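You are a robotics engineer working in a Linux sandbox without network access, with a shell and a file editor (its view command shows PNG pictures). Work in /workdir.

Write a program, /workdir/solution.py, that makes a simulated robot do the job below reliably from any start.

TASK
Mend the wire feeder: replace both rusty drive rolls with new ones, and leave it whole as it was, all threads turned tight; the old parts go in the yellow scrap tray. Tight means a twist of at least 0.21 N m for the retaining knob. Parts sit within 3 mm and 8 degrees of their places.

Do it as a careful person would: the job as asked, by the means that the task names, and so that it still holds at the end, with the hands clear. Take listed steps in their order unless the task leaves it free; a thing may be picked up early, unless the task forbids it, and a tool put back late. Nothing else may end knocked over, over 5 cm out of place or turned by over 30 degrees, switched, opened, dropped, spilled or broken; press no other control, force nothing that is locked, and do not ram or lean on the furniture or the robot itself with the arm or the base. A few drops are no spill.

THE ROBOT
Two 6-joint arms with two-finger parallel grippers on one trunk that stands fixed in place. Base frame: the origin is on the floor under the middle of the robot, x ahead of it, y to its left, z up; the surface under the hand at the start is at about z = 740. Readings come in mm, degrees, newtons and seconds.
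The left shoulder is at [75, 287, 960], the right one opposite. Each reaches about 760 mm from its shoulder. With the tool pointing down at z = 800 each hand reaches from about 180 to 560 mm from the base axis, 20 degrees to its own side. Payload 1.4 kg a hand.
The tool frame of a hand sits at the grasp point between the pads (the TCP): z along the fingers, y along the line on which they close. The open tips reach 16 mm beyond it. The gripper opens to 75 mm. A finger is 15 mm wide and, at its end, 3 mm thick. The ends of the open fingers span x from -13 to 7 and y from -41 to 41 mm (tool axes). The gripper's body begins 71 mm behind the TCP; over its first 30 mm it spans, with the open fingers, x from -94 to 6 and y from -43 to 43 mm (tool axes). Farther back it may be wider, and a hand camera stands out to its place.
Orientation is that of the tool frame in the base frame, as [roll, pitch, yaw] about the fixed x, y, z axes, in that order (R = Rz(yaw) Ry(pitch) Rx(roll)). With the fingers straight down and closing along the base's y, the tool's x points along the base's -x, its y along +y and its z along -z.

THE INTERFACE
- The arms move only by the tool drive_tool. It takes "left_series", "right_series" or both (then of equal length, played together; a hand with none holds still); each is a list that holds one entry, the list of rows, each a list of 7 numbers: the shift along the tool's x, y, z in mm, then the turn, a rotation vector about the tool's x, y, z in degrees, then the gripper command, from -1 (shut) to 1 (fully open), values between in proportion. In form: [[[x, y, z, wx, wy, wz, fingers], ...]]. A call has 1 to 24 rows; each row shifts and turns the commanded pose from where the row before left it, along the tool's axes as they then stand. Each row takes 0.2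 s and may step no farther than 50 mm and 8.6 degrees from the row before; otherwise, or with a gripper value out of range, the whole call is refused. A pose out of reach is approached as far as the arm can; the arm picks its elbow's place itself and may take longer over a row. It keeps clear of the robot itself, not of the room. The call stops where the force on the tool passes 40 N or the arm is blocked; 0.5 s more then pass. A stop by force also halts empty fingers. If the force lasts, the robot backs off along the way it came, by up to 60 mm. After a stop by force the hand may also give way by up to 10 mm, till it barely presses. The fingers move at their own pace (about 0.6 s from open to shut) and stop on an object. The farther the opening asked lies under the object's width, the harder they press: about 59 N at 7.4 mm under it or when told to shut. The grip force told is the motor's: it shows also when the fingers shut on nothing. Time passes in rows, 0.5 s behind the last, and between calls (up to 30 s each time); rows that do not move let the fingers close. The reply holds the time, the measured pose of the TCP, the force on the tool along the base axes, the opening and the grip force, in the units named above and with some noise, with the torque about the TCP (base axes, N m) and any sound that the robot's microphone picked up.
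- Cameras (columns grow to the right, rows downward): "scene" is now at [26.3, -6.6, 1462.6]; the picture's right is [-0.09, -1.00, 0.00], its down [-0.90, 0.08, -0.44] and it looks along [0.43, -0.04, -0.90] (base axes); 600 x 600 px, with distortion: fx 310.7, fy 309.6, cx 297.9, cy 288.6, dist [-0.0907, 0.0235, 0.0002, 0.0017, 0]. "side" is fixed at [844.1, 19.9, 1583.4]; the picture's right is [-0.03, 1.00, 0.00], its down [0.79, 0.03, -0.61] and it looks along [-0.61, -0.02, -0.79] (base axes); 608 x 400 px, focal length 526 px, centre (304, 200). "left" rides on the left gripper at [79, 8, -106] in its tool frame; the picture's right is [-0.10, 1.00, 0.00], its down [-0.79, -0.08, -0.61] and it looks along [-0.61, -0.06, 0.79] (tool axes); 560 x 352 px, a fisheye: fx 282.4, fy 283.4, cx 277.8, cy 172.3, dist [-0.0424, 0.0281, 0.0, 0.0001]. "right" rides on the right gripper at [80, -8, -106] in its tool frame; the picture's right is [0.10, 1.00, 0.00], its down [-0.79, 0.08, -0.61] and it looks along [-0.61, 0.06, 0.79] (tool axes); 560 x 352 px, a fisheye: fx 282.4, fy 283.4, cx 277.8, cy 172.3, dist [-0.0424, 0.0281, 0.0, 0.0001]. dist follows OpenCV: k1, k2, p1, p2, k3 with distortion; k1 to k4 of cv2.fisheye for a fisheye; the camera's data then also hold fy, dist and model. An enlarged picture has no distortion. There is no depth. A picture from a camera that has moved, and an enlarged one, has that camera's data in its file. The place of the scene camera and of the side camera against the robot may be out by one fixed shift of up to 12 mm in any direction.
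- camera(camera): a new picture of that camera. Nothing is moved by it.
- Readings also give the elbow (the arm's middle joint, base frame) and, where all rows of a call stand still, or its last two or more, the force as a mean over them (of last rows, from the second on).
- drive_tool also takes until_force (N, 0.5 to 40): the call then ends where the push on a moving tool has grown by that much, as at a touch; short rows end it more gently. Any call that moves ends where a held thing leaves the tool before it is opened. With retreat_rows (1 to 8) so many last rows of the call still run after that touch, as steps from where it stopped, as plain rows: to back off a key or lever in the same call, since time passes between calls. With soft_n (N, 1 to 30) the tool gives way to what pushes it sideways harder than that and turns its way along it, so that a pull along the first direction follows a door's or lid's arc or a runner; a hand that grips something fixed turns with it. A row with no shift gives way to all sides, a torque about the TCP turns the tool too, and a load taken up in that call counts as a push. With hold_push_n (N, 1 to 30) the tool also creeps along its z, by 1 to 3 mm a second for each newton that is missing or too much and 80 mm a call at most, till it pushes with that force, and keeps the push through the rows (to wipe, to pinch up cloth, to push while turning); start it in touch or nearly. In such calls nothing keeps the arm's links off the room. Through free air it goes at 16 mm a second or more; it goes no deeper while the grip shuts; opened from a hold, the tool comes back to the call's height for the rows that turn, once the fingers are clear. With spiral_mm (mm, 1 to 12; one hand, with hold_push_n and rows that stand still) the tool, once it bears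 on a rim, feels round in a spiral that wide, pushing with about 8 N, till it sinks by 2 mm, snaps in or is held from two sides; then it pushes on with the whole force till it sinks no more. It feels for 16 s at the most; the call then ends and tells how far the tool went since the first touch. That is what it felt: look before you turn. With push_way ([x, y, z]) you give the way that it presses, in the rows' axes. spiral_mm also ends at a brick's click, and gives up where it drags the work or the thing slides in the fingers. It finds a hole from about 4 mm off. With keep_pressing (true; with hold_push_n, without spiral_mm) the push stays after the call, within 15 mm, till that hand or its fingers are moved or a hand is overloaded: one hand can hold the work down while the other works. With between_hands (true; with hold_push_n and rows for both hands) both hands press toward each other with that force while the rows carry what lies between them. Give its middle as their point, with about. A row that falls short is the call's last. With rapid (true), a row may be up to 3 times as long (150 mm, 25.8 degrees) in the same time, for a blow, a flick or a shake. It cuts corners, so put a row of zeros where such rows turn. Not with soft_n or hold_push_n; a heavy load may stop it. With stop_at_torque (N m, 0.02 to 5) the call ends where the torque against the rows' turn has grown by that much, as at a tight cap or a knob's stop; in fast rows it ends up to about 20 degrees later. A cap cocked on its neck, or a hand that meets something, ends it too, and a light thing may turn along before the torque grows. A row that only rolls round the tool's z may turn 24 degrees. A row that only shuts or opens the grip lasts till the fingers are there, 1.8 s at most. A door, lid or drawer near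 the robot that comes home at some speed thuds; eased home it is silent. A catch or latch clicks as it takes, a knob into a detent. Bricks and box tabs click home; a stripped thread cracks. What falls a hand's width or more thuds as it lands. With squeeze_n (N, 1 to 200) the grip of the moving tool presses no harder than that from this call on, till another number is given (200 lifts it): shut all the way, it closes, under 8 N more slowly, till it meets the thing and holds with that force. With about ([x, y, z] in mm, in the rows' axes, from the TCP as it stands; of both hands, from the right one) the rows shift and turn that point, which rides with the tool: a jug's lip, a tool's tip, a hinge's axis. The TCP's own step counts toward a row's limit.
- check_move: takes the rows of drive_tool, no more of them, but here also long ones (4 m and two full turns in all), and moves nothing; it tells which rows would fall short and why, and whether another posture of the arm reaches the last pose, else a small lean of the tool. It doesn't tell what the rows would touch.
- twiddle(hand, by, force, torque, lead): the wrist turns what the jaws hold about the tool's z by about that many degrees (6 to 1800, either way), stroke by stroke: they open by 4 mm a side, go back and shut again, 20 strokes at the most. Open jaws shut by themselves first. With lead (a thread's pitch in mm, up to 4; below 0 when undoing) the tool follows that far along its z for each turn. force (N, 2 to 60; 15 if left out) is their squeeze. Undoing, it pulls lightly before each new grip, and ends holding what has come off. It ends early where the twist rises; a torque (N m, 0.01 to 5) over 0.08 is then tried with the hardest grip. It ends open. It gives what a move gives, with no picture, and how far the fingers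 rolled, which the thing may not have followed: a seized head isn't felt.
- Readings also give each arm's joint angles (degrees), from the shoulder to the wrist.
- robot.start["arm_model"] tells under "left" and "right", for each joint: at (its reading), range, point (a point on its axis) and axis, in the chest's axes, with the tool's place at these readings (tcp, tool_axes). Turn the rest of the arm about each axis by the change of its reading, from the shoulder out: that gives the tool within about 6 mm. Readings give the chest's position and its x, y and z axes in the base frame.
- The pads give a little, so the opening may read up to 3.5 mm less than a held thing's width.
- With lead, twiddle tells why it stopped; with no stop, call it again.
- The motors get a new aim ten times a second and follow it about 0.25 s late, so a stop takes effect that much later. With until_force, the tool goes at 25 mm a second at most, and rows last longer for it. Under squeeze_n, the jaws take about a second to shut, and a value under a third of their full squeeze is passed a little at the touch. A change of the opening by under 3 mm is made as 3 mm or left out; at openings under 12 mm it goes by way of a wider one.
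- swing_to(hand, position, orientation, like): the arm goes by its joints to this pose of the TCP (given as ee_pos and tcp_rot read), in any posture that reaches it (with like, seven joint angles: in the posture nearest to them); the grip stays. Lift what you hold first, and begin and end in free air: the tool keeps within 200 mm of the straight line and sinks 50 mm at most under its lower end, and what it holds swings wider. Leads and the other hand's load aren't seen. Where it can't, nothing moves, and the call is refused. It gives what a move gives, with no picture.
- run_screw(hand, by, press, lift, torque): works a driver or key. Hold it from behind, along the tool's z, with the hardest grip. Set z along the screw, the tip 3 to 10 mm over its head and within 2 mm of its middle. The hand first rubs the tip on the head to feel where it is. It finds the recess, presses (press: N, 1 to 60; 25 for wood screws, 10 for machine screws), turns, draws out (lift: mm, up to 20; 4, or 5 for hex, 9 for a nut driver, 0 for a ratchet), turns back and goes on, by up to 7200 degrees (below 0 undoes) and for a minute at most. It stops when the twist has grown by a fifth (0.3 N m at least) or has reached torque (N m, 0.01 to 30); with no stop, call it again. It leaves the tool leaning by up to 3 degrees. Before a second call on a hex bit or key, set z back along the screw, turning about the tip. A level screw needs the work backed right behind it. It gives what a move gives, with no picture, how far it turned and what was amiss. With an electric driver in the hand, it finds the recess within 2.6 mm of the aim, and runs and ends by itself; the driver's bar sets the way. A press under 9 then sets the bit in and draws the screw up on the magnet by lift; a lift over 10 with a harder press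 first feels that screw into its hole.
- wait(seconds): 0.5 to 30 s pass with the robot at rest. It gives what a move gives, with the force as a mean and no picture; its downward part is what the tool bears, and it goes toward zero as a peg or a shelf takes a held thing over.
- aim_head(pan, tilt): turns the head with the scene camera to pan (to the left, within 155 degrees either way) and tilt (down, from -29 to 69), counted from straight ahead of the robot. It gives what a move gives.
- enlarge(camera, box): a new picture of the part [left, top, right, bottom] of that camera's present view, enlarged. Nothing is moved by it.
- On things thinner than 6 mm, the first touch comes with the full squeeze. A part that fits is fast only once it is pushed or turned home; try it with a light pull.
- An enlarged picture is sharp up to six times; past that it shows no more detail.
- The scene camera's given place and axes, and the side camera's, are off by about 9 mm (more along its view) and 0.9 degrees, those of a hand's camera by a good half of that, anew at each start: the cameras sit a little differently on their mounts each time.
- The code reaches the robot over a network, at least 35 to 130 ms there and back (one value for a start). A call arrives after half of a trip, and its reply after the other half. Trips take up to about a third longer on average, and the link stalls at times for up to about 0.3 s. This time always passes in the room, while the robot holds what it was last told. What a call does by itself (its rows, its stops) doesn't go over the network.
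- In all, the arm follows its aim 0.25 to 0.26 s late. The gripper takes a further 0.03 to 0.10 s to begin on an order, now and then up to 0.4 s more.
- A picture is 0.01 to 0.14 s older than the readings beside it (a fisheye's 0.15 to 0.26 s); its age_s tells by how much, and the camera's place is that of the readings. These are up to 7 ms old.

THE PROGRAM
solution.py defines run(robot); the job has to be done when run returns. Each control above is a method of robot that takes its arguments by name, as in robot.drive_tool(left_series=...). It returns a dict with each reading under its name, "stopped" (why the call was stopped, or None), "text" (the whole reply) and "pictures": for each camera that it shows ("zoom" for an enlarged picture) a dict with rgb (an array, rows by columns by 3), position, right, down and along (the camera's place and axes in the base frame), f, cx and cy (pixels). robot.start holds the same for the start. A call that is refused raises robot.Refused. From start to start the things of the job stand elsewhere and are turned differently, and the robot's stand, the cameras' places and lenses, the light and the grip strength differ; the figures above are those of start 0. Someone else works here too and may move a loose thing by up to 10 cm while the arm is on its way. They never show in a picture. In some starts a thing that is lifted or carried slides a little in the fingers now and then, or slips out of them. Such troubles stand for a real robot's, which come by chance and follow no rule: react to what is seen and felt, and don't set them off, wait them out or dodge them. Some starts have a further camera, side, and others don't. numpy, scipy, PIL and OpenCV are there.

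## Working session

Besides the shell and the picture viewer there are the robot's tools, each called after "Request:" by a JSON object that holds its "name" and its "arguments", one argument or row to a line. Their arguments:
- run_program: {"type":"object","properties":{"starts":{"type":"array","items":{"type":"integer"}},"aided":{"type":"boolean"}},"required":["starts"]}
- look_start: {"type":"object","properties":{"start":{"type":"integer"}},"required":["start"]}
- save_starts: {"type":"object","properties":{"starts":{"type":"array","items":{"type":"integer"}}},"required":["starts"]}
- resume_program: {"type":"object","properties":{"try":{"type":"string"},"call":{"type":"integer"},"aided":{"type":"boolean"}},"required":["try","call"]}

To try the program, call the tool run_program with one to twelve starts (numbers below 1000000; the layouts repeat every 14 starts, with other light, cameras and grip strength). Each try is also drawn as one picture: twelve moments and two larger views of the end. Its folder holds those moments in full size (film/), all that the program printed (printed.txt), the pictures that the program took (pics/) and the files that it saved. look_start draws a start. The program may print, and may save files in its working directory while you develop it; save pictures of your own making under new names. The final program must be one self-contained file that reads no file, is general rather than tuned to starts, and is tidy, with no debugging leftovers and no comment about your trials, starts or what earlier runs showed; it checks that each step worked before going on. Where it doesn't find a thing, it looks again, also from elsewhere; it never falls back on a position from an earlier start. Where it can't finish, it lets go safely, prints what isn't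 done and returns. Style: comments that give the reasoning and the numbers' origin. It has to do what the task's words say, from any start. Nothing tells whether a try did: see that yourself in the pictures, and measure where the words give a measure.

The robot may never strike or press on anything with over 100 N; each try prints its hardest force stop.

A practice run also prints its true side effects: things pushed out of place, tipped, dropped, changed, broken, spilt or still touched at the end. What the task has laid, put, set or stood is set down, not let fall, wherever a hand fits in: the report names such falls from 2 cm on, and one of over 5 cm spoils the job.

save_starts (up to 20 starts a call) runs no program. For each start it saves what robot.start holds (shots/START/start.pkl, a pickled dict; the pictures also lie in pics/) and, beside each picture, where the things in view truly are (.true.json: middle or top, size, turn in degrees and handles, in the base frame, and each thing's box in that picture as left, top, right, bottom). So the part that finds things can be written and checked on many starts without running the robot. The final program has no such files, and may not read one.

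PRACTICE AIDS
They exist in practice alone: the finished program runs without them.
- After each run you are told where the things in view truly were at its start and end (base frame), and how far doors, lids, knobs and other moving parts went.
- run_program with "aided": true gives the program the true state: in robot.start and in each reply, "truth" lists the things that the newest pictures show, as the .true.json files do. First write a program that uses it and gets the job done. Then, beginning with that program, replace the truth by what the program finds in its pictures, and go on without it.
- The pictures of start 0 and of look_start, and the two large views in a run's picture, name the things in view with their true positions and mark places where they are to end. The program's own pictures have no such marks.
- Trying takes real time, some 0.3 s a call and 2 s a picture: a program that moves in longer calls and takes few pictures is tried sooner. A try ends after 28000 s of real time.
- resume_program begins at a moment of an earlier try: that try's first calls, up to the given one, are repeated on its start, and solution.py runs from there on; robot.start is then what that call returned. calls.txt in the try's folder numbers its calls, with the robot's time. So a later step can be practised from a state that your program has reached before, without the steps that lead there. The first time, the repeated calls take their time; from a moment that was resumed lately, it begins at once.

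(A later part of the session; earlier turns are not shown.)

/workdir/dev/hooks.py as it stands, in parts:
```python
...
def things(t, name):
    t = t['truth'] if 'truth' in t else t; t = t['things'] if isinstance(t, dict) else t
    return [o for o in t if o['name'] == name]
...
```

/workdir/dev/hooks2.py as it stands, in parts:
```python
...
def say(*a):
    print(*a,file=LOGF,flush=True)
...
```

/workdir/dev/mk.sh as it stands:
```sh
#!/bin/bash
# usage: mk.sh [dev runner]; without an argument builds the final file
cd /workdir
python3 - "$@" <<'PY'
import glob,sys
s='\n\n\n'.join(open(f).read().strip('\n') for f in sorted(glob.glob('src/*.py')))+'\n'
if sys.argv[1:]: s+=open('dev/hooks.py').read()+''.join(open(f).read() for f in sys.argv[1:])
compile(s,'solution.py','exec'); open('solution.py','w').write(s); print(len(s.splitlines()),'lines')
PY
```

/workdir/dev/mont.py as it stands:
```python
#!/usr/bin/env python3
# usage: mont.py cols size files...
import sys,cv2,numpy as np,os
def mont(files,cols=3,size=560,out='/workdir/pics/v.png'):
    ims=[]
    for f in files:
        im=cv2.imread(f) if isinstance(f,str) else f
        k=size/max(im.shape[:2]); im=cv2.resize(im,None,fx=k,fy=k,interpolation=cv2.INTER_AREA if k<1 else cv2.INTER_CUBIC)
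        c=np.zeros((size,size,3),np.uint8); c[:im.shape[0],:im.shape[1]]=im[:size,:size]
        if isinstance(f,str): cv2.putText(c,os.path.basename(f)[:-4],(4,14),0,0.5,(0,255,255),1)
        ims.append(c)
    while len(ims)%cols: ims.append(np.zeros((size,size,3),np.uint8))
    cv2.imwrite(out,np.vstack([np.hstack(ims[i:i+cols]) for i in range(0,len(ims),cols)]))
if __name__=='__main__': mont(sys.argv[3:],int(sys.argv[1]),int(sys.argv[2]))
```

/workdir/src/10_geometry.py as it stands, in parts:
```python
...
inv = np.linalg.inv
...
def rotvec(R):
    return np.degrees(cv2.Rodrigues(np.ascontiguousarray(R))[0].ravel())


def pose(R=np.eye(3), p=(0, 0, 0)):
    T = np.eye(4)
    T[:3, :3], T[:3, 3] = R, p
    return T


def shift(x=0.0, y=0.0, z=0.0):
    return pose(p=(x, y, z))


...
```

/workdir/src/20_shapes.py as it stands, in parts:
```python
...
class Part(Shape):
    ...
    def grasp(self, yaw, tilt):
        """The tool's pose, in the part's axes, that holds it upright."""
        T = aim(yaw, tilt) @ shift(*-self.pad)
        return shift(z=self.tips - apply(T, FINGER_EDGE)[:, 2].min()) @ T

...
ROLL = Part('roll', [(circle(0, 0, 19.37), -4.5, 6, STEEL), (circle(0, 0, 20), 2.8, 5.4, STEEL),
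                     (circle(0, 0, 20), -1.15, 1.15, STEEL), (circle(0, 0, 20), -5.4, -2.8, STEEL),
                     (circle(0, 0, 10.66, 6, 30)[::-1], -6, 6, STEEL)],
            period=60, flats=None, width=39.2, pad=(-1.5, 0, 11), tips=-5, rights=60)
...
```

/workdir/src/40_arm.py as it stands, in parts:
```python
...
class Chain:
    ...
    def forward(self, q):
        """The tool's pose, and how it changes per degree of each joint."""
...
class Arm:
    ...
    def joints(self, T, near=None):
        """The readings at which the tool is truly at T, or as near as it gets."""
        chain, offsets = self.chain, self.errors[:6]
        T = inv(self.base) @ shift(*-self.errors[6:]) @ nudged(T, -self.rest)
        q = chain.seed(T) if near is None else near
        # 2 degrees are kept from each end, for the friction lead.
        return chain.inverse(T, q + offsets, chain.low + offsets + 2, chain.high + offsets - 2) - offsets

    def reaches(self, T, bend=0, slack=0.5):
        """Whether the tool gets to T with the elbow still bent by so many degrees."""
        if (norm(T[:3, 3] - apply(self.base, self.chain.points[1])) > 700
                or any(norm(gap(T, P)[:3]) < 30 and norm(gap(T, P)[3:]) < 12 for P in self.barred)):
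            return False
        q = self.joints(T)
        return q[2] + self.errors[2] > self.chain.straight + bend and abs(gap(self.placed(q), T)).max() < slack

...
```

```bash
cd /workdir && cat dev/main.py dev/hooks2.py dev/drop.py dev/sum.sh && dev/mk.sh dev/hooks2.py dev/main.py && ls runs | tail -5
```

```text
# ---- checkpoints and truth
import copy
def _save(job,tag):
    class P(pickle.Pickler):
        def persistent_id(s,o):
            return 'robot' if o is job.robot else 'KNOB' if o is KNOB else 'ROLL' if o is ROLL else None
        def reducer_override(s,o):
            if isinstance(o,type) and o.__name__ in ('Job','Hand','Bench','Eye','Thing','Chain'): return (str,(o.__name__,))
            return NotImplemented
    def flat(o):
        if o is job.robot: return ('@robot',)
        if o is KNOB or o is ROLL: return ('@part',o.name.upper())
        if isinstance(o,(Job,Hand,Bench,Eye,Thing,Chain,View)): return ('@obj',type(o).__name__,id(o),{k:flat(v) for k,v in o.__dict__.items()})
        if isinstance(o,list): return [flat(v) for v in o]
        return o
    pickle.dump(flat(job),open(f'state_{TAP.n}.pkl','wb'))
def _load(path,robot):
    seen={}
    def un(o):
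        if isinstance(o,tuple) and o and isinstance(o[0],str):
            if o[0]=='@robot': return robot
            if o[0]=='@part': return globals()[o[1]]
            if o[0]=='@obj':
                if o[2] not in seen:
                    x=seen[o[2]]=object.__new__(globals()[o[1]]); x.__dict__.update({k:un(v) for k,v in o[3].items()})
                return seen[o[2]]
        if isinstance(o,list): return [un(v) for v in o]
        return o
    return un(pickle.load(open(path,'rb')))
_attempt=Job.attempt
def attempt(s,words,step):
    say(f'===== [{TAP.n}] {words}'); _save(s,words); t0=time.time()
    def st():
        try: step()
        except Exception as e:
            import traceback; say('!!!!! SETBACK',repr(e),[f.name for f in traceback.extract_tb(e.__traceback__) if f.name not in('g','st','play')]); raise
    r=_attempt(s,words,st)
    if 'truth' in TAP.__dict__: say('TRUTH',truth())
    return r
Job.attempt=attempt
_line=Job.line_up
def line_up(s,hand,T):
    _line(s,hand,T)
    if 'truth' in TAP.__dict__: say('LINED',truth('retaining knob' if hand.held.part is KNOB else 'drive roll'))
Job.line_up=line_up
_run=run
RESUME=None
def run(robot):
    global TAP
    TAP=Tap(robot)
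    if not RESUME: return _run(TAP)
    job=_load(f'/workdir/runs/{RESUME[0]}/state_{RESUME[1]}.pkl',TAP); TAP.n=RESUME[1]
    _J=Job.__new__
    Job.__init__=lambda s,r:s.__dict__.update(job.__dict__); Job.prepare=RESUME[2] if RESUME[2:] else (lambda s:None)
    _run(TAP)
_s2=search
SF=None if globals().get('OFFLINE') else open('searches.pkl','wb')
def search(view,shape,*a,**k):
    r=_s2(view,shape,*a,**k)
    if SF and isinstance(shape,Part):
        lens=dict(view.lens,rgb=cv2.imencode('.png',view.rgb)[1].tobytes())
        pickle.dump((TAP.n,lens,view.place,np.packbits(view.blocked),shape.name,a,r),SF); SF.flush()
    return r

# ---- tracing
LOGF=open('log.txt','w') if not globals().get('OFFLINE') else None
def say(*a):
    print(*a,file=LOGF,flush=True)
def ps(T): return None if T is None else f'{T[:3,3].round(1)} h{heading(T):.1f} l{lean(T):.1f}'
def ts(T): return f'{T[:3,3].round(1)} yaw{wrap(heading(T@spin(90))-90):.0f} t{180-lean(T):.0f}'
SH=[]
def _wrapf(name):
    f=globals()[name]
    def g(*a,**k):
        r=f(*a,**k); SH.append((name[0],round(r[1],2))); return r
    return g
_fit0=fit; _search0=search
def search(*a,**k):
    n=len(SH); r=_search0(*a,**k); del SH[n:]; SH.append(('s',round(r[1],2))); return r
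def fit(*a,**k):
    r=_fit0(*a,**k); SH.append(('f',round(r[1],2))); return r
def stamp(o):
    r=getattr(o,'robot',None) or TAP; return f'[{r.n} {r.__dict__.get("t",0):.0f}s]'
def trace(cls,name,fmt):
    f=getattr(cls,name)
    def g(s,*a,**k):
        SH.clear(); pre=s.now if isinstance(s,Arm) else None; n0=TAP.n
        r=f(s,*a,**k); say(stamp(s),getattr(s,'side',getattr(s,'name',''))[:1],name,fmt(s,r,pre,*a),*( [' '.join(f'{a}{b*100:.0f}' for a,b in SH)] if SH else []),*([f'({TAP.n-n0} calls)'] if TAP.n-n0>1 else [])); SH.clear(); return r
    setattr(cls,name,g)
def st(s): return f'{ts(s.now)} lag{gap(s.reading,s.command).round(1)} F{s.force} Tz{s.torque[2]} w{s.width}'+(f' held {ps(s.carried)}' if s.held else '')
trace(Hand,'calibrate',lambda s,r,p:r)
trace(Hand,'fix',lambda s,r,p,*a:f'{r} {gap(p,s.now).round(1)}')
trace(Eye,'find',lambda s,r,p,part,near,span:f'{part.name} near {near[:3,3].round()} -> {ps(r)}')
trace(Hand,'measure',lambda s,r,p:f'{r} load {s.load[:3,3].round(1)} carried {ps(s.carried)}')
trace(Arm,'settle',lambda s,r,p,T,*a:f'{r} {gap(s.now,T).round(1)}')
trace(Arm,'move',lambda s,r,p,T,*a:f'miss{gap(s.now,T)[:3].round(1)} {st(s)}')
trace(Arm,'travel',lambda s,r,p,T,*a:f'{ts(s.now)} miss{gap(s.now,T).round()} w{s.width}')
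trace(Arm,'grip',lambda s,r,p,*a:st(s))
trace(Bench,'survey',lambda s,r,p:f'tray {ps(s.tray)} '+'; '.join(f'{t.name} {ps(t.pose)}' for t in s.things))
trace(Bench,'find_feeder',lambda s,r,p:f'feeder at {ps(inv(s.base))}')
trace(Bench,'find_tray',lambda s,r,p,v,*a:f'{ps(r)} against {ps(s.tray)}')
trace(Plan,'__init__',lambda s,r,p,*a:f'{s.thing.name} {s.hand.side} m{s.room.margin} sweep{s.sweep} from {None if s.start is None else ts(s.start@s.grasp)} to {ts(s.goal@s.grasp)}')
_play=Arm.play
def play(s,rows,opening=None,**o):
    r=_play(s,rows,opening,**o)
    if o: say(stamp(s),s.side[0],'play',len(rows),*o,st(s))
    return r
Arm.play=play
def truth(name=None):
    t=TAP.truth; t=t['things'] if isinstance(t,dict) else t
    return '; '.join(f"{o['name']} {o['centre']} y{o['yaw']} t{o.get('tilt')}" for o in t if 'centre' in o and (name is None or o['name']==name))
trace(Rescue,'__init__',lambda s,r,p,*a:f'RESCUE {s.thing.name} {s.hand.side} {ps(s.start)} tool {ts(s.start@s.grasp)} tilt {tilt_of(s.start@s.grasp):.0f} end {ts(s.end)} tilt {tilt_of(s.end):.0f} lean {lean(s.end@inv(s.grasp)):.0f}')
trace(Bench,'identify',lambda s,r,p,eye,spot,*a:f'{eye.name} spot {spot[:3,3].round()} {r} '+'; '.join(f'{t.name} {ps(t.pose)}' for t in s.standing() if norm(gap(t.pose,spot)[:2])<35))

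# ---- injected drops: the fingers open by accident at a random row of a carry
import random
DROP={}
_send=Arm.send
def send(s,steps,**o):
    if not DROP:
        rng=DROP['rng']=random.Random(int(abs(TAP.start['left_ee_pos'][0]*1000)+TAP.start['left_ee_pos'][2]*10)); DROP['left']={'knob':2,'rusty roll':1,'new roll':1}; DROP['seen']=set()
    rng=DROP['rng']
    if s.held and s.held.carried and not o and len(steps)>3 and DROP['left'][s.held.name] and not DROP.get('busy') and rng.random()<P_DROP:
        DROP['left'][s.held.name]-=1; k=rng.randrange(1,len(steps)); w=s.held.part.width+14
        say('DROP',s.held.name,'row',k,'of',len(steps))
        _send(s,steps[:k]+[(q,w) for q,_ in steps[k:k+3]]+[(None,w)]*3)
        raise Setback('dropped')
    return _send(s,steps,**o)
Arm.send=send
P_DROP=.3
_rescue=Job.rescue
def rescue(s,t):
    DROP['busy']=1
    try: return _rescue(s,t)
    finally: DROP['busy']=0
Job.rescue=rescue
#!/bin/bash
# sum.sh NNN: setbacks and final truth of each try of a batch
cd /workdir/runs
for d in $1_start*; do echo "## $d: $(tail -1 $d/printed.txt | cut -c1-150)"; grep -e 'SETBACK' -e '=====' $d/log.txt | grep -B1 SETBACK | grep -v '^--' | cut -c1-${2:-210}; done
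2033 lines
031_start122
031_start123
031_start124
031_start125
032_start124
```

Request:
{"name": "run_program", "arguments": {
  "starts": [126,127,128,133,134,135],
  "aided": true
}}

```text
start 126: the program ran to its end; ended at 622 s after 381 calls; force stops 0; side effects: none; picture: runs/033_start126/film.png
truly, at the start (base frame, mm): drive roll middle [317.0, 221.0, 746.0], turned 124.0 degrees; drive roll middle [286.0, -4.0, 746.0], turned -72.0 degrees; retaining knob middle [395.0, 34.0, 835.0], turned -90.0 degrees; retaining knob middle [395.0, -34.0, 835.0], turned -90.0 degrees; rusty drive roll middle [395.0, 34.0, 817.0], turned -90.0 degrees; rusty drive roll middle [395.0, -34.0, 817.0], turned -90.0 degrees; feeder scrap top [374.0, -261.0, 744.0], turned -51.0 degrees; yellow scrap tray middle [374.0, -261.0, 755.0], turned -51.0 degrees; wire feeder leaflet middle [640.0, 100.0, 873.0], turned -90.0 degrees
truly, at the end (base frame, mm): drive roll middle [395.0, 34.0, 817.0], turned 90.0 degrees; drive roll middle [395.0, -34.0, 817.0], turned -150.0 degrees; retaining knob middle [395.0, 34.0, 835.0], turned -95.0 degrees; retaining knob middle [395.0, -34.0, 835.0], turned -95.0 degrees; rusty drive roll middle [389.0, -285.0, 750.0], turned -81.0 degrees; rusty drive roll middle [350.0, -239.0, 750.0], turned -141.0 degrees; feeder scrap top [374.0, -261.0, 744.0], turned -51.0 degrees; yellow scrap tray middle [374.0, -261.0, 755.0], turned -51.0 degrees
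Both rolls are replaced and both knobs are tight.

start 127: the program ran to its end; ended at 615 s after 382 calls; force stops 0; side effects: none; picture: runs/033_start127/film.png
truly, at the start (base frame, mm): drive roll middle [338.0, 324.0, 746.0], turned 126.0 degrees; drive roll middle [504.0, 192.0, 746.0], turned -140.0 degrees; retaining knob middle [445.0, 34.0, 835.0], turned -90.0 degrees; retaining knob middle [445.0, -34.0, 835.0], turned -90.0 degrees; rusty drive roll middle [445.0, 34.0, 817.0], turned -90.0 degrees; rusty drive roll middle [445.0, -34.0, 817.0], turned -90.0 degrees; feeder scrap top [510.0, -286.0, 744.0], turned -85.0 degrees; yellow scrap tray middle [510.0, -286.0, 755.0], turned -85.0 degrees
truly, at the end (base frame, mm): drive roll middle [445.0, 34.0, 817.0], turned 90.0 degrees; drive roll middle [445.0, -34.0, 817.0], turned 150.0 degrees; retaining knob middle [445.0, 34.0, 835.0], turned -95.0 degrees; retaining knob middle [445.0, -34.0, 835.0], turned -90.0 degrees; rusty drive roll middle [514.0, -313.0, 750.0], turned -177.0 degrees; rusty drive roll middle [510.0, -256.0, 750.0], turned -117.0 degrees; feeder scrap top [510.0, -286.0, 744.0], turned -85.0 degrees; yellow scrap tray middle [510.0, -286.0, 755.0], turned -85.0 degrees
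Both rolls are replaced and both knobs are tight.

start 128: the program ran to its end; ended at 708 s after 485 calls; force stops 0; side effects: none; picture: runs/033_start128/film.png
truly, at the start (base frame, mm): drive roll middle [524.0, 145.0, 746.0], turned -157.0 degrees; drive roll middle [393.0, 276.0, 746.0], turned 56.0 degrees; retaining knob middle [495.0, 34.0, 835.0], turned -90.0 degrees; retaining knob middle [495.0, -34.0, 835.0], turned -90.0 degrees; rusty drive roll middle [495.0, 34.0, 817.0], turned -90.0 degrees; rusty drive roll middle [495.0, -34.0, 817.0], turned -90.0 degrees; feeder scrap top [446.0, -227.0, 744.0], turned -101.0 degrees; yellow scrap tray middle [446.0, -227.0, 755.0], turned -101.0 degrees
truly, at the end (base frame, mm): drive roll middle [495.0, -34.0, 817.0], turned -87.0 degrees; drive roll middle [495.0, 34.0, 817.0], turned 32.0 degrees; retaining knob middle [495.0, 34.0, 835.0], turned -108.0 degrees; retaining knob middle [495.0, -34.0, 835.0], turned -113.0 degrees; rusty drive roll middle [459.0, -196.0, 750.0], turned -72.0 degrees; rusty drive roll middle [441.0, -256.0, 750.0], turned -132.0 degrees; feeder scrap top [446.0, -227.0, 744.0], turned -101.0 degrees
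Both rolls are replaced and both knobs are tight.

start 133: the program ran to its end; ended at 490 s after 299 calls; force stops 0; side effects: none; picture: runs/033_start133/film.png
truly, at the start (base frame, mm): drive roll middle [239.0, 115.0, 746.0], turned 164.0 degrees; drive roll middle [244.0, 234.0, 746.0], turned 37.0 degrees; retaining knob middle [345.0, -16.0, 835.0], turned -90.0 degrees; retaining knob middle [345.0, -84.0, 835.0], turned -90.0 degrees; rusty drive roll middle [345.0, -16.0, 817.0], turned -90.0 degrees; rusty drive roll middle [345.0, -84.0, 817.0], turned -90.0 degrees; feeder scrap top [292.0, -318.0, 744.0], turned -62.0 degrees; yellow scrap tray middle [292.0, -318.0, 755.0], turned -62.0 degrees; wire feeder leaflet middle [593.0, 13.0, 873.0], turned -77.0 degrees
truly, at the end (base frame, mm): drive roll middle [204.0, 48.0, 746.0], turned 169.0 degrees; drive roll middle [345.0, -16.0, 817.0], turned 90.0 degrees; retaining knob middle [345.0, -16.0, 835.0], turned -94.0 degrees; retaining knob middle [312.0, -124.0, 810.0], turned 180.0 degrees; rusty drive roll middle [309.0, -342.0, 750.0], turned -153.0 degrees; rusty drive roll middle [279.0, -289.0, 750.0], turned -153.0 degrees; feeder scrap top [292.0, -318.0, 744.0], turned -62.0 degrees; yellow scrap tray middle [292.0, -318.0, 755.0], turned -62.0 degrees
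Setback in fitting the right new roll: the new roll is not where it was.
Setback in fitting the right new roll: no hand can bring the new roll to its place.
Setback in fitting the right new roll: no hand can bring the new roll to its place.
Setback in fitting the right new roll: no hand can bring the new roll to its place.
Setback in fitting the right new roll: no hand can bring the new roll to its place.
Not done: fitting the right new roll; fitting the right knob.

start 134: the program ran to its end; ended at 632 s after 382 calls; force stops 0; side effects: none; picture: runs/033_start134/film.png
truly, at the start (base frame, mm): drive roll middle [414.0, 156.0, 746.0], turned -131.0 degrees; drive roll middle [228.0, 92.0, 746.0], turned -58.0 degrees; retaining knob middle [345.0, 34.0, 835.0], turned -90.0 degrees; retaining knob middle [345.0, -34.0, 835.0], turned -90.0 degrees; rusty drive roll middle [345.0, 34.0, 817.0], turned -90.0 degrees; rusty drive roll middle [345.0, -34.0, 817.0], turned -90.0 degrees; feeder scrap top [327.0, -331.0, 744.0], turned -86.0 degrees; yellow scrap tray middle [327.0, -331.0, 755.0], turned -86.0 degrees; wire feeder leaflet middle [612.0, 74.0, 873.0], turned -83.0 degrees
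truly, at the end (base frame, mm): drive roll middle [345.0, 34.0, 817.0], turned 90.0 degrees; drive roll middle [345.0, -34.0, 817.0], turned -90.0 degrees; retaining knob middle [345.0, 34.0, 835.0], turned -125.0 degrees; retaining knob middle [345.0, -34.0, 835.0], turned -95.0 degrees; rusty drive roll middle [328.0, -360.0, 750.0], turned -174.0 degrees; rusty drive roll middle [322.0, -301.0, 750.0], turned -114.0 degrees; feeder scrap top [327.0, -331.0, 744.0], turned -86.0 degrees; yellow scrap tray middle [327.0, -331.0, 755.0], turned -86.0 degrees
Both rolls are replaced and both knobs are tight.

start 135: the program ran to its end; ended at 612 s after 401 calls; force stops 0; side effects: none; picture: runs/033_start135/film.png
truly, at the start (base frame, mm): drive roll middle [387.0, 270.0, 746.0], turned 171.0 degrees; drive roll middle [251.0, 384.0, 746.0], turned 38.0 degrees; retaining knob middle [345.0, 134.0, 835.0], turned -90.0 degrees; retaining knob middle [345.0, 66.0, 835.0], turned -90.0 degrees; rusty drive roll middle [345.0, 134.0, 817.0], turned -90.0 degrees; rusty drive roll middle [345.0, 66.0, 817.0], turned -90.0 degrees; feeder scrap top [246.0, -158.0, 744.0], turned -83.0 degrees; yellow scrap tray middle [246.0, -158.0, 755.0], turned -83.0 degrees; wire feeder leaflet middle [582.0, 7.0, 873.0], turned -105.0 degrees
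truly, at the end (base frame, mm): drive roll middle [345.0, 66.0, 817.0], turned 30.0 degrees; drive roll middle [345.0, 134.0, 817.0], turned -30.0 degrees; retaining knob middle [345.0, 134.0, 835.0], turned 111.0 degrees; retaining knob middle [345.0, 66.0, 835.0], turned -92.0 degrees; rusty drive roll middle [244.0, -125.0, 750.0], turned -114.0 degrees; rusty drive roll middle [254.0, -190.0, 750.0], turned -54.0 degrees; feeder scrap top [246.0, -158.0, 744.0], turned -83.0 degrees
Both rolls are replaced and both knobs are tight.
```

```bash
cd /workdir && grep -n -e '=====' -e SETBACK -e survey -e 'find ' -e __init__ runs/033_start133/log.txt | tail -32 | cut -c1-330; ls runs/033_start133 runs/033_start133/film; cat dev/lib2.py
```

```text
181:[178 323s]  __init__ new roll left m4 sweep90 from [-105.3  168.7   17.8] yaw-76 t10 to [  0.  -30.6  88.8] yaw-90 t10
183:[180 327s] l find roll near [-104.  165.    6.] -> None s0
184:!!!!! SETBACK Setback('the new roll is not where it was') ['<lambda>', 'fit_roll', 'pick', 'approach']
186:===== [180] taking stock
193:[186 334s]  survey tray [ -52. -268.    0.] h-63.0 l0.0 rusty roll [ -66.2 -239.2   10. ] h-2.8 l0.0; knob [-33.6  72.8  69.7] h-90.0 l0.0; new roll [-140.5   97.8    6. ] h18.8 l0.0; rusty roll [ -37.1 -291.3   10. ] h-2.5 l0.0; knob [-34.2 -72.8  69.7] h0.0 l0.0; new roll [ 0. 34. 77.] h-60.0 l0.0 (4 calls)
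195:===== [186] fitting the right new roll
196:!!!!! SETBACK Setback('no hand can bring the new roll to its place') ['<lambda>', 'fit_roll', 'pick', 'halfway']
198:===== [186] taking stock
204:[190 334s]  survey tray [ -52. -268.    0.] h-63.0 l0.0 rusty roll [ -66.3 -239.1   10. ] h-2.9 l0.0; knob [-33.6  72.8  69.7] h-90.0 l0.0; new roll [-140.4   97.7    6. ] h18.6 l0.0; rusty roll [ -37.1 -291.3   10. ] h-2.7 l0.0; knob [-34.2 -72.8  69.7] h0.0 l0.0; new roll [ 0. 34. 77.] h-60.0 l0.0 (4 calls)
206:===== [190] fitting the right new roll
207:!!!!! SETBACK Setback('no hand can bring the new roll to its place') ['<lambda>', 'fit_roll', 'pick', 'halfway']
209:===== [190] taking stock
215:[194 334s]  survey tray [ -52. -268.    0.] h-63.0 l0.0 rusty roll [ -66.2 -239.2   10. ] h-2.8 l0.0; knob [-33.6  72.8  69.7] h-90.0 l0.0; new roll [-140.2   97.9    6. ] h18.9 l0.0; rusty roll [ -37.2 -291.2   10. ] h-2.7 l0.0; knob [-34.2 -72.8  69.7] h0.0 l0.0; new roll [ 0. 34. 77.] h-60.0 l0.0 (4 calls)
217:===== [194] fitting the right new roll
218:!!!!! SETBACK Setback('no hand can bring the new roll to its place') ['<lambda>', 'fit_roll', 'pick', 'halfway']
220:===== [194] taking stock
226:[198 334s]  survey tray [ -52. -268.    0.] h-63.0 l0.0 rusty roll [ -66.2 -239.2   10. ] h-2.8 l0.0; knob [-33.6  72.8  69.7] h-90.0 l0.0; new roll [-140.7   97.8    6. ] h18.8 l0.0; rusty roll [ -37.1 -291.3   10. ] h-2.6 l0.0; knob [-34.2 -72.8  69.7] h0.0 l0.0; new roll [ 0. 34. 77.] h-60.0 l0.0 (4 calls)
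228:===== [198] fitting the right new roll
229:!!!!! SETBACK Setback('no hand can bring the new roll to its place') ['<lambda>', 'fit_roll', 'pick', 'halfway']
231:===== [198] taking stock
237:[202 334s]  survey tray [ -52. -268.    0.] h-63.0 l0.0 rusty roll [ -66.2 -239.2   10. ] h-2.9 l0.0; knob [-33.6  72.8  69.7] h-90.0 l0.0; new roll [-140.3   97.8    6. ] h20.2 l0.0; rusty roll [ -37.1 -291.3   10. ] h-2.7 l0.0; knob [-34.2 -72.8  69.7] h0.0 l0.0; new roll [ 0. 34. 77.] h-60.0 l0.0 (4 calls)
239:===== [202] fitting the left knob
240:[202 334s]  __init__ knob left m4 sweep90 from [-35.3  76.8  81.5] yaw-67 t10 to [ -1.7  38.  106.8] yaw-68 t10
241:[202 334s]  __init__ knob left m4 sweep90 from [-35.3  76.8  81.5] yaw-67 t10 to [ -1.7  38.  106.8] yaw-68 t10
244:[206 361s] l find knob near [-34.  73.  70.] -> [-34.6  71.8  70.1] h-90.2 l0.3 s86
322:[289 478s] l find knob near [ 0. 34. 95.] -> [-0.2 34.1 94.9] h-3.6 l0.3 s83
324:===== [289] emptying the hands
326:===== [289] checking the work
333:[295 485s]  survey tray [ -52. -268.    0.] h-63.0 l0.0 rusty roll [ -66.3 -239.2   10. ] h-2.7 l0.0; knob [ 0. 34. 95.] h-5.9 l0.0; new roll [-140.3   97.8    6. ] h19.9 l0.0; rusty roll [ -37.  -291.4   10. ] h-2.7 l0.0; knob [-34.2 -72.8  69.7] h0.0 l0.0; new roll [ 0. 34. 77.] h-60.0 l0.0 (4 calls)
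335:===== [295] emptying the hands
337:===== [295] checking the work
343:[299 485s]  survey tray [ -52. -268.    0.] h-63.0 l0.0 rusty roll [ -66.2 -239.2   10. ] h-2.7 l0.0; knob [ 0. 34. 95.] h-5.9 l0.0; new roll [-140.3   97.8    6. ] h20.0 l0.0; rusty roll [ -37.1 -291.3   10. ] h-2.6 l0.0; knob [-34.2 -72.8  69.7] h0.0 l0.0; new roll [ 0. 34. 77.] h-60.0 l0.0 (4 calls)
runs/033_start133:
calls.pkl
calls.txt
film
film.png
log.txt
pics
printed.txt
searches.pkl
solution.py
state_0.pkl
state_113.pkl
state_130.pkl
state_145.pkl
state_178.pkl
state_180.pkl
state_186.pkl
state_190.pkl
state_194.pkl
state_198.pkl
state_202.pkl
state_28.pkl
state_289.pkl
state_295.pkl
state_68.pkl

runs/033_start133/film:
00_0s.png
01_17s.png
02_58s.png
03_80s.png
04_117s.png
05_149s.png
06_213s.png
07_271s.png
08_343s.png
09_393s.png
10_485s.png
11_490s.png
import sys,os,glob,pickle,time; sys.path.insert(0,'/workdir/dev')
from mont import mont
for f in sorted(glob.glob('/workdir/src/*.py')): exec(compile(open(f).read(),f,'exec'))
exec(compile(open('/workdir/dev/hooks.py').read(),'/workdir/dev/hooks.py','exec'))
def drawm(view,T,shape,R=2,gamma=.7):
    im=(255*(view.rgb[...,::-1]/255.)**gamma).astype(np.uint8).copy()
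    P,tg,n,found=shape.match(view,T,R); u=view.pixels(apply(T,P)); e=((tg-u)*n).sum(1)
    for p,x,s in zip(u,e,found): cv2.circle(im,tuple((p*8).round().astype(int)),8,(0,255,0) if abs(x)<1 and s else (255,0,255),-1,cv2.LINE_AA,3)
    return im
def traced(tap):
    g=globals(); g['OFFLINE']=True; g['TAP']=tap; exec(compile(open('/workdir/dev/hooks2.py').read(),'/workdir/dev/hooks2.py','exec'),g)
def searches(run):
    out=[]
    with open(f'/workdir/runs/{run}/searches.pkl','rb') as f:
        while True:
            try: n,lens,place,b,name,a,r=pickle.load(f)
            except (EOFError,pickle.UnpicklingError): break
            lens['rgb']=cv2.imdecode(np.frombuffer(lens['rgb'],np.uint8),1); v=View(lens,place); v.blocked=np.unpackbits(b)[:v.blocked.size].reshape(v.blocked.shape)
            out.append((n,v,globals()[name.upper()],a,r))
    return out
def shot(S,**k):
    n,view,shape,a,r=S; im=drawm(view,inv(view.place)@r[0],shape,**k); im[view.blocked>0]//=2
    cv2.putText(im,f'{n} {r[1]:.2f}',(5,25),0,.8,(0,255,255),2); return im
def lazy(run,want=lambda n,name,r:True):
    with open(f'/workdir/runs/{run}/searches.pkl','rb') as f:
        while True:
            try: n,lens,place,b,name,a,r=pickle.load(f)
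            except (EOFError,pickle.UnpicklingError): break
            if not want(n,name,r): continue
            lens['rgb']=cv2.imdecode(np.frombuffer(lens['rgb'],np.uint8),1); v=View(lens,place); v.blocked=np.unpackbits(b)[:v.blocked.size].reshape(v.blocked.shape)
            yield (n,v,globals()[name.upper()],a,r)
```

View /workdir/runs/033_start133/film.png

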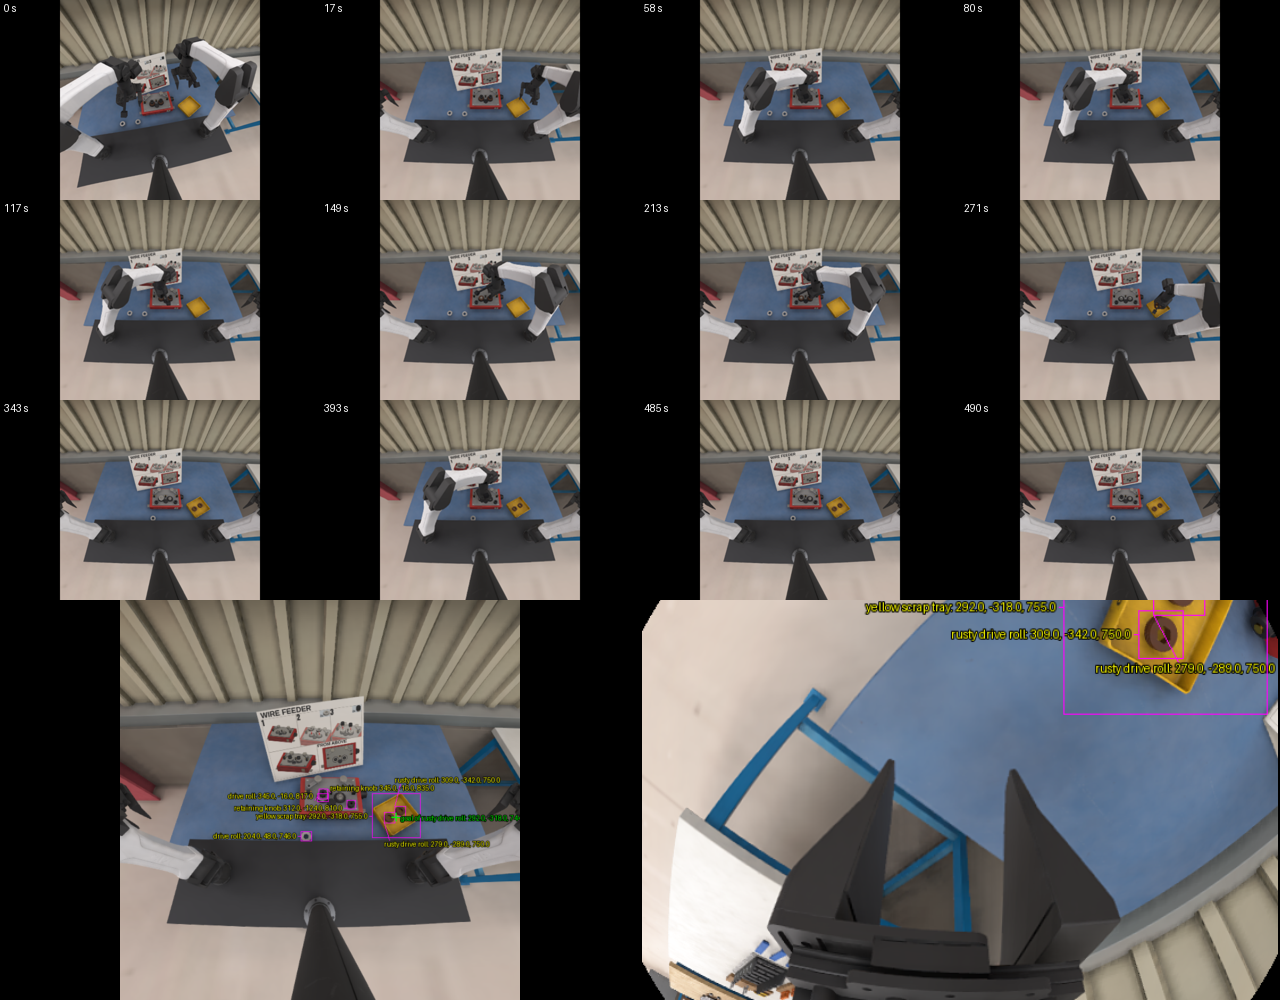

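```bash
cd /workdir && cat dev/hooks.py && cat > dev/x1.py <<'EOF'

def probe(job):
    r=job.robot
    for hand in job.hands[:1]:
        for x in (204,190):
            P=hand.base@shift(x,48,746); P=shift(*(job.bench.things[2].pose[:3,3]+[x-204,0,0]))
            for tilt in (10,0,-10,-20,-30):
                row=[]
                for yaw in (-120,-105,-90,-75,-60,-45,-30,0):
                    T=P@ROLL.grasp(yaw,tilt)
                    q=hand.joints(T); ok=hand.reaches(T)
                    rows=[];C=hand.command
                    for U in (shift(60,0,200)@T,shift(z=150)@T,shift(z=75)@T,T):
                        F=hand.chain.forward(hand.joints(U))[0]; D=inv(C)@F; C=F
                        rows.append([*D[:3,3].tolist(),*rotvec(D[:3,:3]).tolist(),0.35])
                    t=r.check_move(**{hand.side+'_series':[rows]})['text']
                    say(x,tilt,yaw,ok,q.round(),t[:300].replace('\n',' '))
    raise SystemExit
RESUME=('033_start133',186,probe)
EOF
dev/mk.sh dev/hooks2.py dev/main.py dev/x1.py
```

```text
# ======================= development only =======================
import pickle, os, time
np.set_printoptions(precision=2, suppress=True, linewidth=220)
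class Tap:
    """Logs every call; replays the first calls of an earlier log."""
    def __init__(s, robot, replay=None, upto=0):
        s.robot = robot; s.Refused = getattr(robot, 'Refused', RuntimeError); s.old = []; s.n = 0
        s.f = open('calls.pkl', 'wb') if robot is not None else None
        if replay:
            s.old = load_calls(replay); s.start = s.old[0][2]; s.old = s.old[1:upto + 1]
        else: s.start = robot.start
        s.keep('start', {}, s.start); s.last = s.start
    def keep(s, name, kw, r):
        if s.f is None: return
        r = dict(r); r['pictures'] = {k: dict(p, rgb=cv2.imencode('.png', np.asarray(p['rgb']))[1].tobytes()) for k, p in r.get('pictures', {}).items()}
        pickle.dump((name, kw, r), s.f); s.f.flush()
    def __getattr__(s, name):
        def call(**kw):
            if s.n < len(s.old):
                n0, kw0, r = s.old[s.n]
                if n0 != name: raise RuntimeError(f'replay: call {s.n + 1} was {n0}, now {name}')
                if name == 'drive_tool':
                    for side, arm in ARMS.items():
                        k = side + '_series'
                        if k in kw:
                            for row in kw[k][0][::-1]: arm.command = arm.command @ inv(pose(rot(row[3:6]), row[:3]))
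                            for row in kw0[k][0]: arm.command = arm.command @ pose(rot(row[3:6]), row[:3])
                kw = kw0
            elif s.robot is None: raise EOFError
            else: r = getattr(s.robot, name)(**kw)
            s.n += 1; s.keep(name, kw, r); s.last = r
            if r.get('truth'): s.truth = r['truth']
            if 'time' in r: s.t = r['time']
            if r.get('stopped'): print(f'   [{s.n}] STOP', r['stopped'])
            for k in r:
                if 'sound' in k or 'heard' in k: print(f'   [{s.n}] SOUND', r[k])
            return r
        return call
def load_calls(path):
    out = []
    with open(path if path.endswith('.pkl') else f'/workdir/runs/{path}/calls.pkl', 'rb') as f:
        while True:
            try: n, kw, r = pickle.load(f)
            except (EOFError, pickle.UnpicklingError): break
            for p in r['pictures'].values(): p['rgb'] = cv2.imdecode(np.frombuffer(p['rgb'], np.uint8), 1)
            out.append((n, kw, r))
    return out
ARMS = {}
_init = Arm.__init__
def _arm_init(s, robot, side): _init(s, robot, side); ARMS[side] = s
Arm.__init__ = _arm_init
def show(a, tag=''):
    print(f'[{a.robot.n}] {tag:8s} t={a.robot.__dict__.get("t",0):.1f} now', a.now[:3, 3], 'lag', gap(a.reading, a.command), 'F', a.force, 'T', a.torque, 'w', a.width)
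def things(t, name):
    t = t['truth'] if 'truth' in t else t; t = t['things'] if isinstance(t, dict) else t
    return [o for o in t if o['name'] == name]
def tr(t, name): return [(o['centre'], o['yaw'], o['tilt']) for o in things(t, name)]
2052 lines
```

Request:
{"name": "resume_program", "arguments": {
  "try": "033_start133",
  "call": 186,
  "aided": true
}}

```text
start 133: the program ran to its end; ended at 342 s after 80 calls; force stops 0; side effects: none; picture: runs/034_start133/film.png
truly, at the start (base frame, mm): drive roll middle [239.0, 115.0, 746.0], turned 164.0 degrees; drive roll middle [244.0, 234.0, 746.0], turned 37.0 degrees; retaining knob middle [345.0, -16.0, 835.0], turned -90.0 degrees; retaining knob middle [345.0, -84.0, 835.0], turned -90.0 degrees; rusty drive roll middle [345.0, -16.0, 817.0], turned -90.0 degrees; rusty drive roll middle [345.0, -84.0, 817.0], turned -90.0 degrees; feeder scrap top [292.0, -318.0, 744.0], turned -62.0 degrees; yellow scrap tray middle [292.0, -318.0, 755.0], turned -62.0 degrees; wire feeder leaflet middle [593.0, 13.0, 873.0], turned -77.0 degrees
truly, at the end (base frame, mm): drive roll middle [204.0, 48.0, 746.0], turned 169.0 degrees; drive roll middle [345.0, -16.0, 817.0], turned 90.0 degrees; retaining knob middle [310.0, 22.0, 810.0], turned 180.0 degrees; retaining knob middle [312.0, -124.0, 810.0], turned 180.0 degrees; rusty drive roll middle [309.0, -342.0, 750.0], turned -153.0 degrees; rusty drive roll middle [279.0, -289.0, 750.0], turned -153.0 degrees; feeder scrap top [292.0, -318.0, 744.0], turned -62.0 degrees; yellow scrap tray middle [292.0, -318.0, 755.0], turned -62.0 degrees
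```

```bash
cd /workdir && cut -c1-330 runs/034_start133/log.txt | awk 'NR<=80' | sed 's/left hand//' | cut -c1-260 | head -42; python3 - <<'EOF'
import pickle
s=pickle.load(open('shots/7/start.pkl','rb')); print(s['pictures'].keys())
EOF
ls shots/*/pics/*side.png
```

```text
===== [186] finding the feeder
204 10 -120 True [ 62.  24. 131.  19.  79. -57.]  would fall short: row 3, 4 (row 3: the arm would meet the robot's body; short by 13.0 mm and 0.0 degrees; no clear posture reaches the last pose from here; it does with the tool turned by [-8.0, 29.0, -4.0] deg
204 10 -105 True [ 61.  24. 131.  17.  81. -43.]  would fall short: row 3, 4 (row 3: the arm would meet the robot's body; short by 6.0 mm and 0.0 degrees; no clear posture reaches the last pose from here; it does with the tool turned by [7.0, 28.0, -6.0] degre
204 10 -90 True [ 61.  24. 131.  15.  83. -28.]  would fall short: row 4 (row 4: the arm would meet the robot's body; short by 78.0 mm and 0.0 degrees; no clear posture reaches the last pose from here; it does with the tool turned by [0.0, 15.0, -3.0] degrees 
204 10 -75 True [ 60.  24. 131.  15.  85. -14.]  would fall short: row 3, 4 (row 3: the arm would meet the robot's body; short by 7.0 mm and 0.0 degrees; no clear posture reaches the last pose from here; it does with the tool turned by [-8.0, 28.0, -6.0] degre
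204 10 -60 True [ 60.  24. 131.  14.  88.   1.]  would fall short: row 4 (row 4: the arm would meet the robot's body; short by 73.0 mm and 0.0 degrees; no clear posture reaches the last pose from here; it does with the tool turned by [-15.0, 25.0, -6.0] degree
204 10 -45 True [ 59.  24. 131.  15.  90.  15.]  would fall short: row 4 (row 4: the arm would meet the robot's body; short by 65.0 mm and 0.0 degrees; no clear posture reaches the last pose from here; it does with the tool turned by [0.0, 15.0, -2.0] degrees 
204 10 -30 True [ 59.  24. 131.  15.  93.  29.]  would fall short: row 4 (row 4: the arm would meet the robot's body; short by 46.0 mm and 0.0 degrees; no clear posture reaches the last pose from here; it does with the tool turned by [-4.0, 14.0, -2.0] degrees
204 10 0 True [ 58.  24. 131.  19.  96.  58.]  would fall short: row 4 (row 4: the arm would meet the robot's body; short by 7.0 mm and 0.0 degrees; no clear posture reaches the last pose from here; it does with the tool turned by [-11.0, 10.0, -2.0] degrees a
204 0 -120 True [ 67.  29. 124.  26.  88. -53.]  would fall short: row 3, 4 (row 3: the arm would meet the robot's body; short by 21.0 mm and 0.0 degrees; no clear posture reaches the last pose from here)
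204 0 -105 True [ 65.  30. 122.  27.  88. -39.]  would fall short: row 3, 4 (row 3: the arm would meet the robot's body; short by 16.0 mm and 0.0 degrees; no clear posture reaches the last pose from here; it does with the tool turned by [7.0, 29.0, -1.0] degre
204 0 -90 True [ 63.  31. 121.  28.  88. -26.]  would fall short: row 3, 4 (row 3: the arm would meet the robot's body; short by 3.0 mm and 0.0 degrees; no clear posture reaches the last pose from here; it does with the tool turned by [0.0, 15.0, 0.0] degrees 
204 0 -75 True [ 62.  32. 120.  28.  88. -13.]  would fall short: row 3, 4 (row 3: the arm would meet the robot's body; short by 4.0 mm and 0.0 degrees; no clear posture reaches the last pose from here; it does with the tool turned by [-4.0, 14.0, 0.0] degrees
204 0 -60 True [ 60.  32. 119.  28.  88.   1.]  would fall short: row 4 (row 4: the arm would meet the robot's body; short by 63.0 mm and 0.0 degrees; no clear posture reaches the last pose from here; it does with the tool turned by [-8.0, 13.0, 0.0] degrees a
204 0 -45 True [ 58.  32. 120.  28.  88.  14.]  would fall short: row 4 (row 4: the arm would meet the robot's body; short by 41.0 mm and 0.0 degrees; no clear posture reaches the last pose from here; it does with the tool turned by [0.0, 15.0, 0.0] degrees ab
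204 0 -30 True [ 56.  31. 121.  28.  88.  27.] every row is in reach
204 0 0 True [ 53.  29. 124.  26.  88.  54.] every row is in reach
204 -10 -120 True [ 71.  35. 117.  34.  95. -48.]  would fall short: row 3, 4 (row 3: the arm would meet the robot's body; short by 28.0 mm and 0.0 degrees; no clear posture reaches the last pose from here)
204 -10 -105 True [ 68.  37. 113.  37.  94. -35.]  would fall short: row 3, 4 (row 3: the arm would meet the robot's body; short by 25.0 mm and 0.0 degrees; no clear posture reaches the last pose from here)
204 -10 -90 True [ 66.  39. 110.  40.  92. -23.]  would fall short: row 3, 4 (row 3: the arm would meet the robot's body; short by 8.0 mm and 0.0 degrees; no clear posture reaches the last pose from here; it does with the tool turned by [0.0, 15.0, 2.0] degree
204 -10 -75 True [ 63.  40. 108.  42.  90. -11.]  would fall short: row 4 (row 4: the arm would meet the robot's body; short by 76.0 mm and 0.0 degrees; no clear posture reaches the last pose from here; it does with the tool turned by [-4.0, 14.0, 2.0] degrees
204 -10 -60 True [ 60.  40. 107.  42.  88.   1.]  would fall short: row 4 (row 4: the arm would meet the robot's body; short by 49.0 mm and 0.0 degrees; no clear posture reaches the last pose from here; it does with the tool turned by [-8.0, 13.0, 2.0] degrees
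204 -10 -45 True [ 57.  40. 108.  42.  86.  12.] every row is in reach
204 -10 -30 True [ 54.  39. 110.  40.  84.  24.] every row is in reach
204 -10 0 True [ 49.  35. 117.  34.  80.  49.] every row is in reach
204 -20 -120 True [ 74.  42. 109.  43. 102. -43.]  would fall short: row 3, 4 (row 3: the arm would meet the robot's body; short by 33.0 mm and 0.0 degrees; no clear posture reaches the last pose from here)
204 -20 -105 True [ 71.  45. 103.  48.  99. -32.]  would fall short: row 3, 4 (row 3: the arm would meet the robot's body; short by 30.0 mm and 0.0 degrees; no clear posture reaches the last pose from here)
204 -20 -90 True [ 67.  47.  98.  52.  95. -21.]  would fall short: row 3, 4 (row 3: the arm would meet the robot's body; short by 16.0 mm and 0.0 degrees; no clear posture reaches the last pose from here; it does with the tool turned by [0.0, 14.0, 5.0] degre
204 -20 -75 True [ 64.  49.  95.  55.  92. -10.]  would fall short: row 4 (row 4: the arm would meet the robot's body; short by 70.0 mm and 0.0 degrees; no clear posture reaches the last pose from here; it does with the tool turned by [-4.0, 14.0, 5.0] degrees
204 -20 -60 True [60. 49. 94. 56. 88.  1.] every row is in reach
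204 -20 -45 True [56. 49. 95. 55. 84. 11.] every row is in reach
204 -20 -30 True [52. 47. 98. 52. 80. 22.] every row is in reach
204 -20 0 True [ 45.  42. 109.  43.  74.  44.] every row is in reach
204 -30 -120 True [ 77.  50. 100.  52. 108. -38.]  would fall short: row 3, 4 (row 3: the arm would meet the robot's body; short by 37.0 mm and 0.0 degrees; no clear posture reaches the last pose from here)
204 -30 -105 True [ 73.  54.  92.  60. 103. -28.]  would fall short: row 3, 4 (row 3: the arm would meet the robot's body; short by 35.0 mm and 0.0 degrees; no clear posture reaches the last pose from here; it does with the tool turned by [6.0, 26.0, 14.0] deg
204 -30 -90 True [ 69.  57.  86.  65.  98. -18.]  would fall short: row 3, 4 (row 3: the arm would meet the robot's body; short by 25.0 mm and 1.0 degrees; no clear posture reaches the last pose from here; it does with the tool turned by [0.0, 13.0, 7.0] degre
204 -30 -75 True [64. 59. 82. 68. 93. -9.]  would fall short: row 4 (row 4: the arm would meet the robot's body; short by 66.0 mm and 0.0 degrees; no clear posture reaches the last pose from here; it does with the tool turned by [-4.0, 13.0, 7.0] degrees about
204 -30 -60 True [60. 59. 81. 69. 88.  1.] every row is in reach
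204 -30 -45 True [55. 59. 82. 68. 83. 10.] every row is in reach
204 -30 -30 True [51. 57. 86. 65. 77. 19.] every row is in reach
204 -30 0 True [ 42.  50. 100.  52.  68.  39.] every row is in reach
190 10 -120 True [ 64.  23. 132.  18.  80. -55.]  would fall short: row 3, 4 (row 3: the arm would meet the robot's body; short by 40.0 mm and 0.0 degrees; no clear posture reaches the last pose from here)
dict_keys(['scene', 'right', 'left', 'side'])
shots/0/pics/000_side.png
shots/1/pics/000_side.png
shots/10/pics/000_side.png
shots/11/pics/000_side.png
shots/12/pics/000_side.png
shots/13/pics/000_side.png
shots/2/pics/000_side.png
shots/3/pics/000_side.png
shots/4/pics/000_side.png
shots/5/pics/000_side.png
shots/6/pics/000_side.png
shots/7/pics/000_side.png
shots/8/pics/000_side.png
shots/9/pics/000_side.png
```

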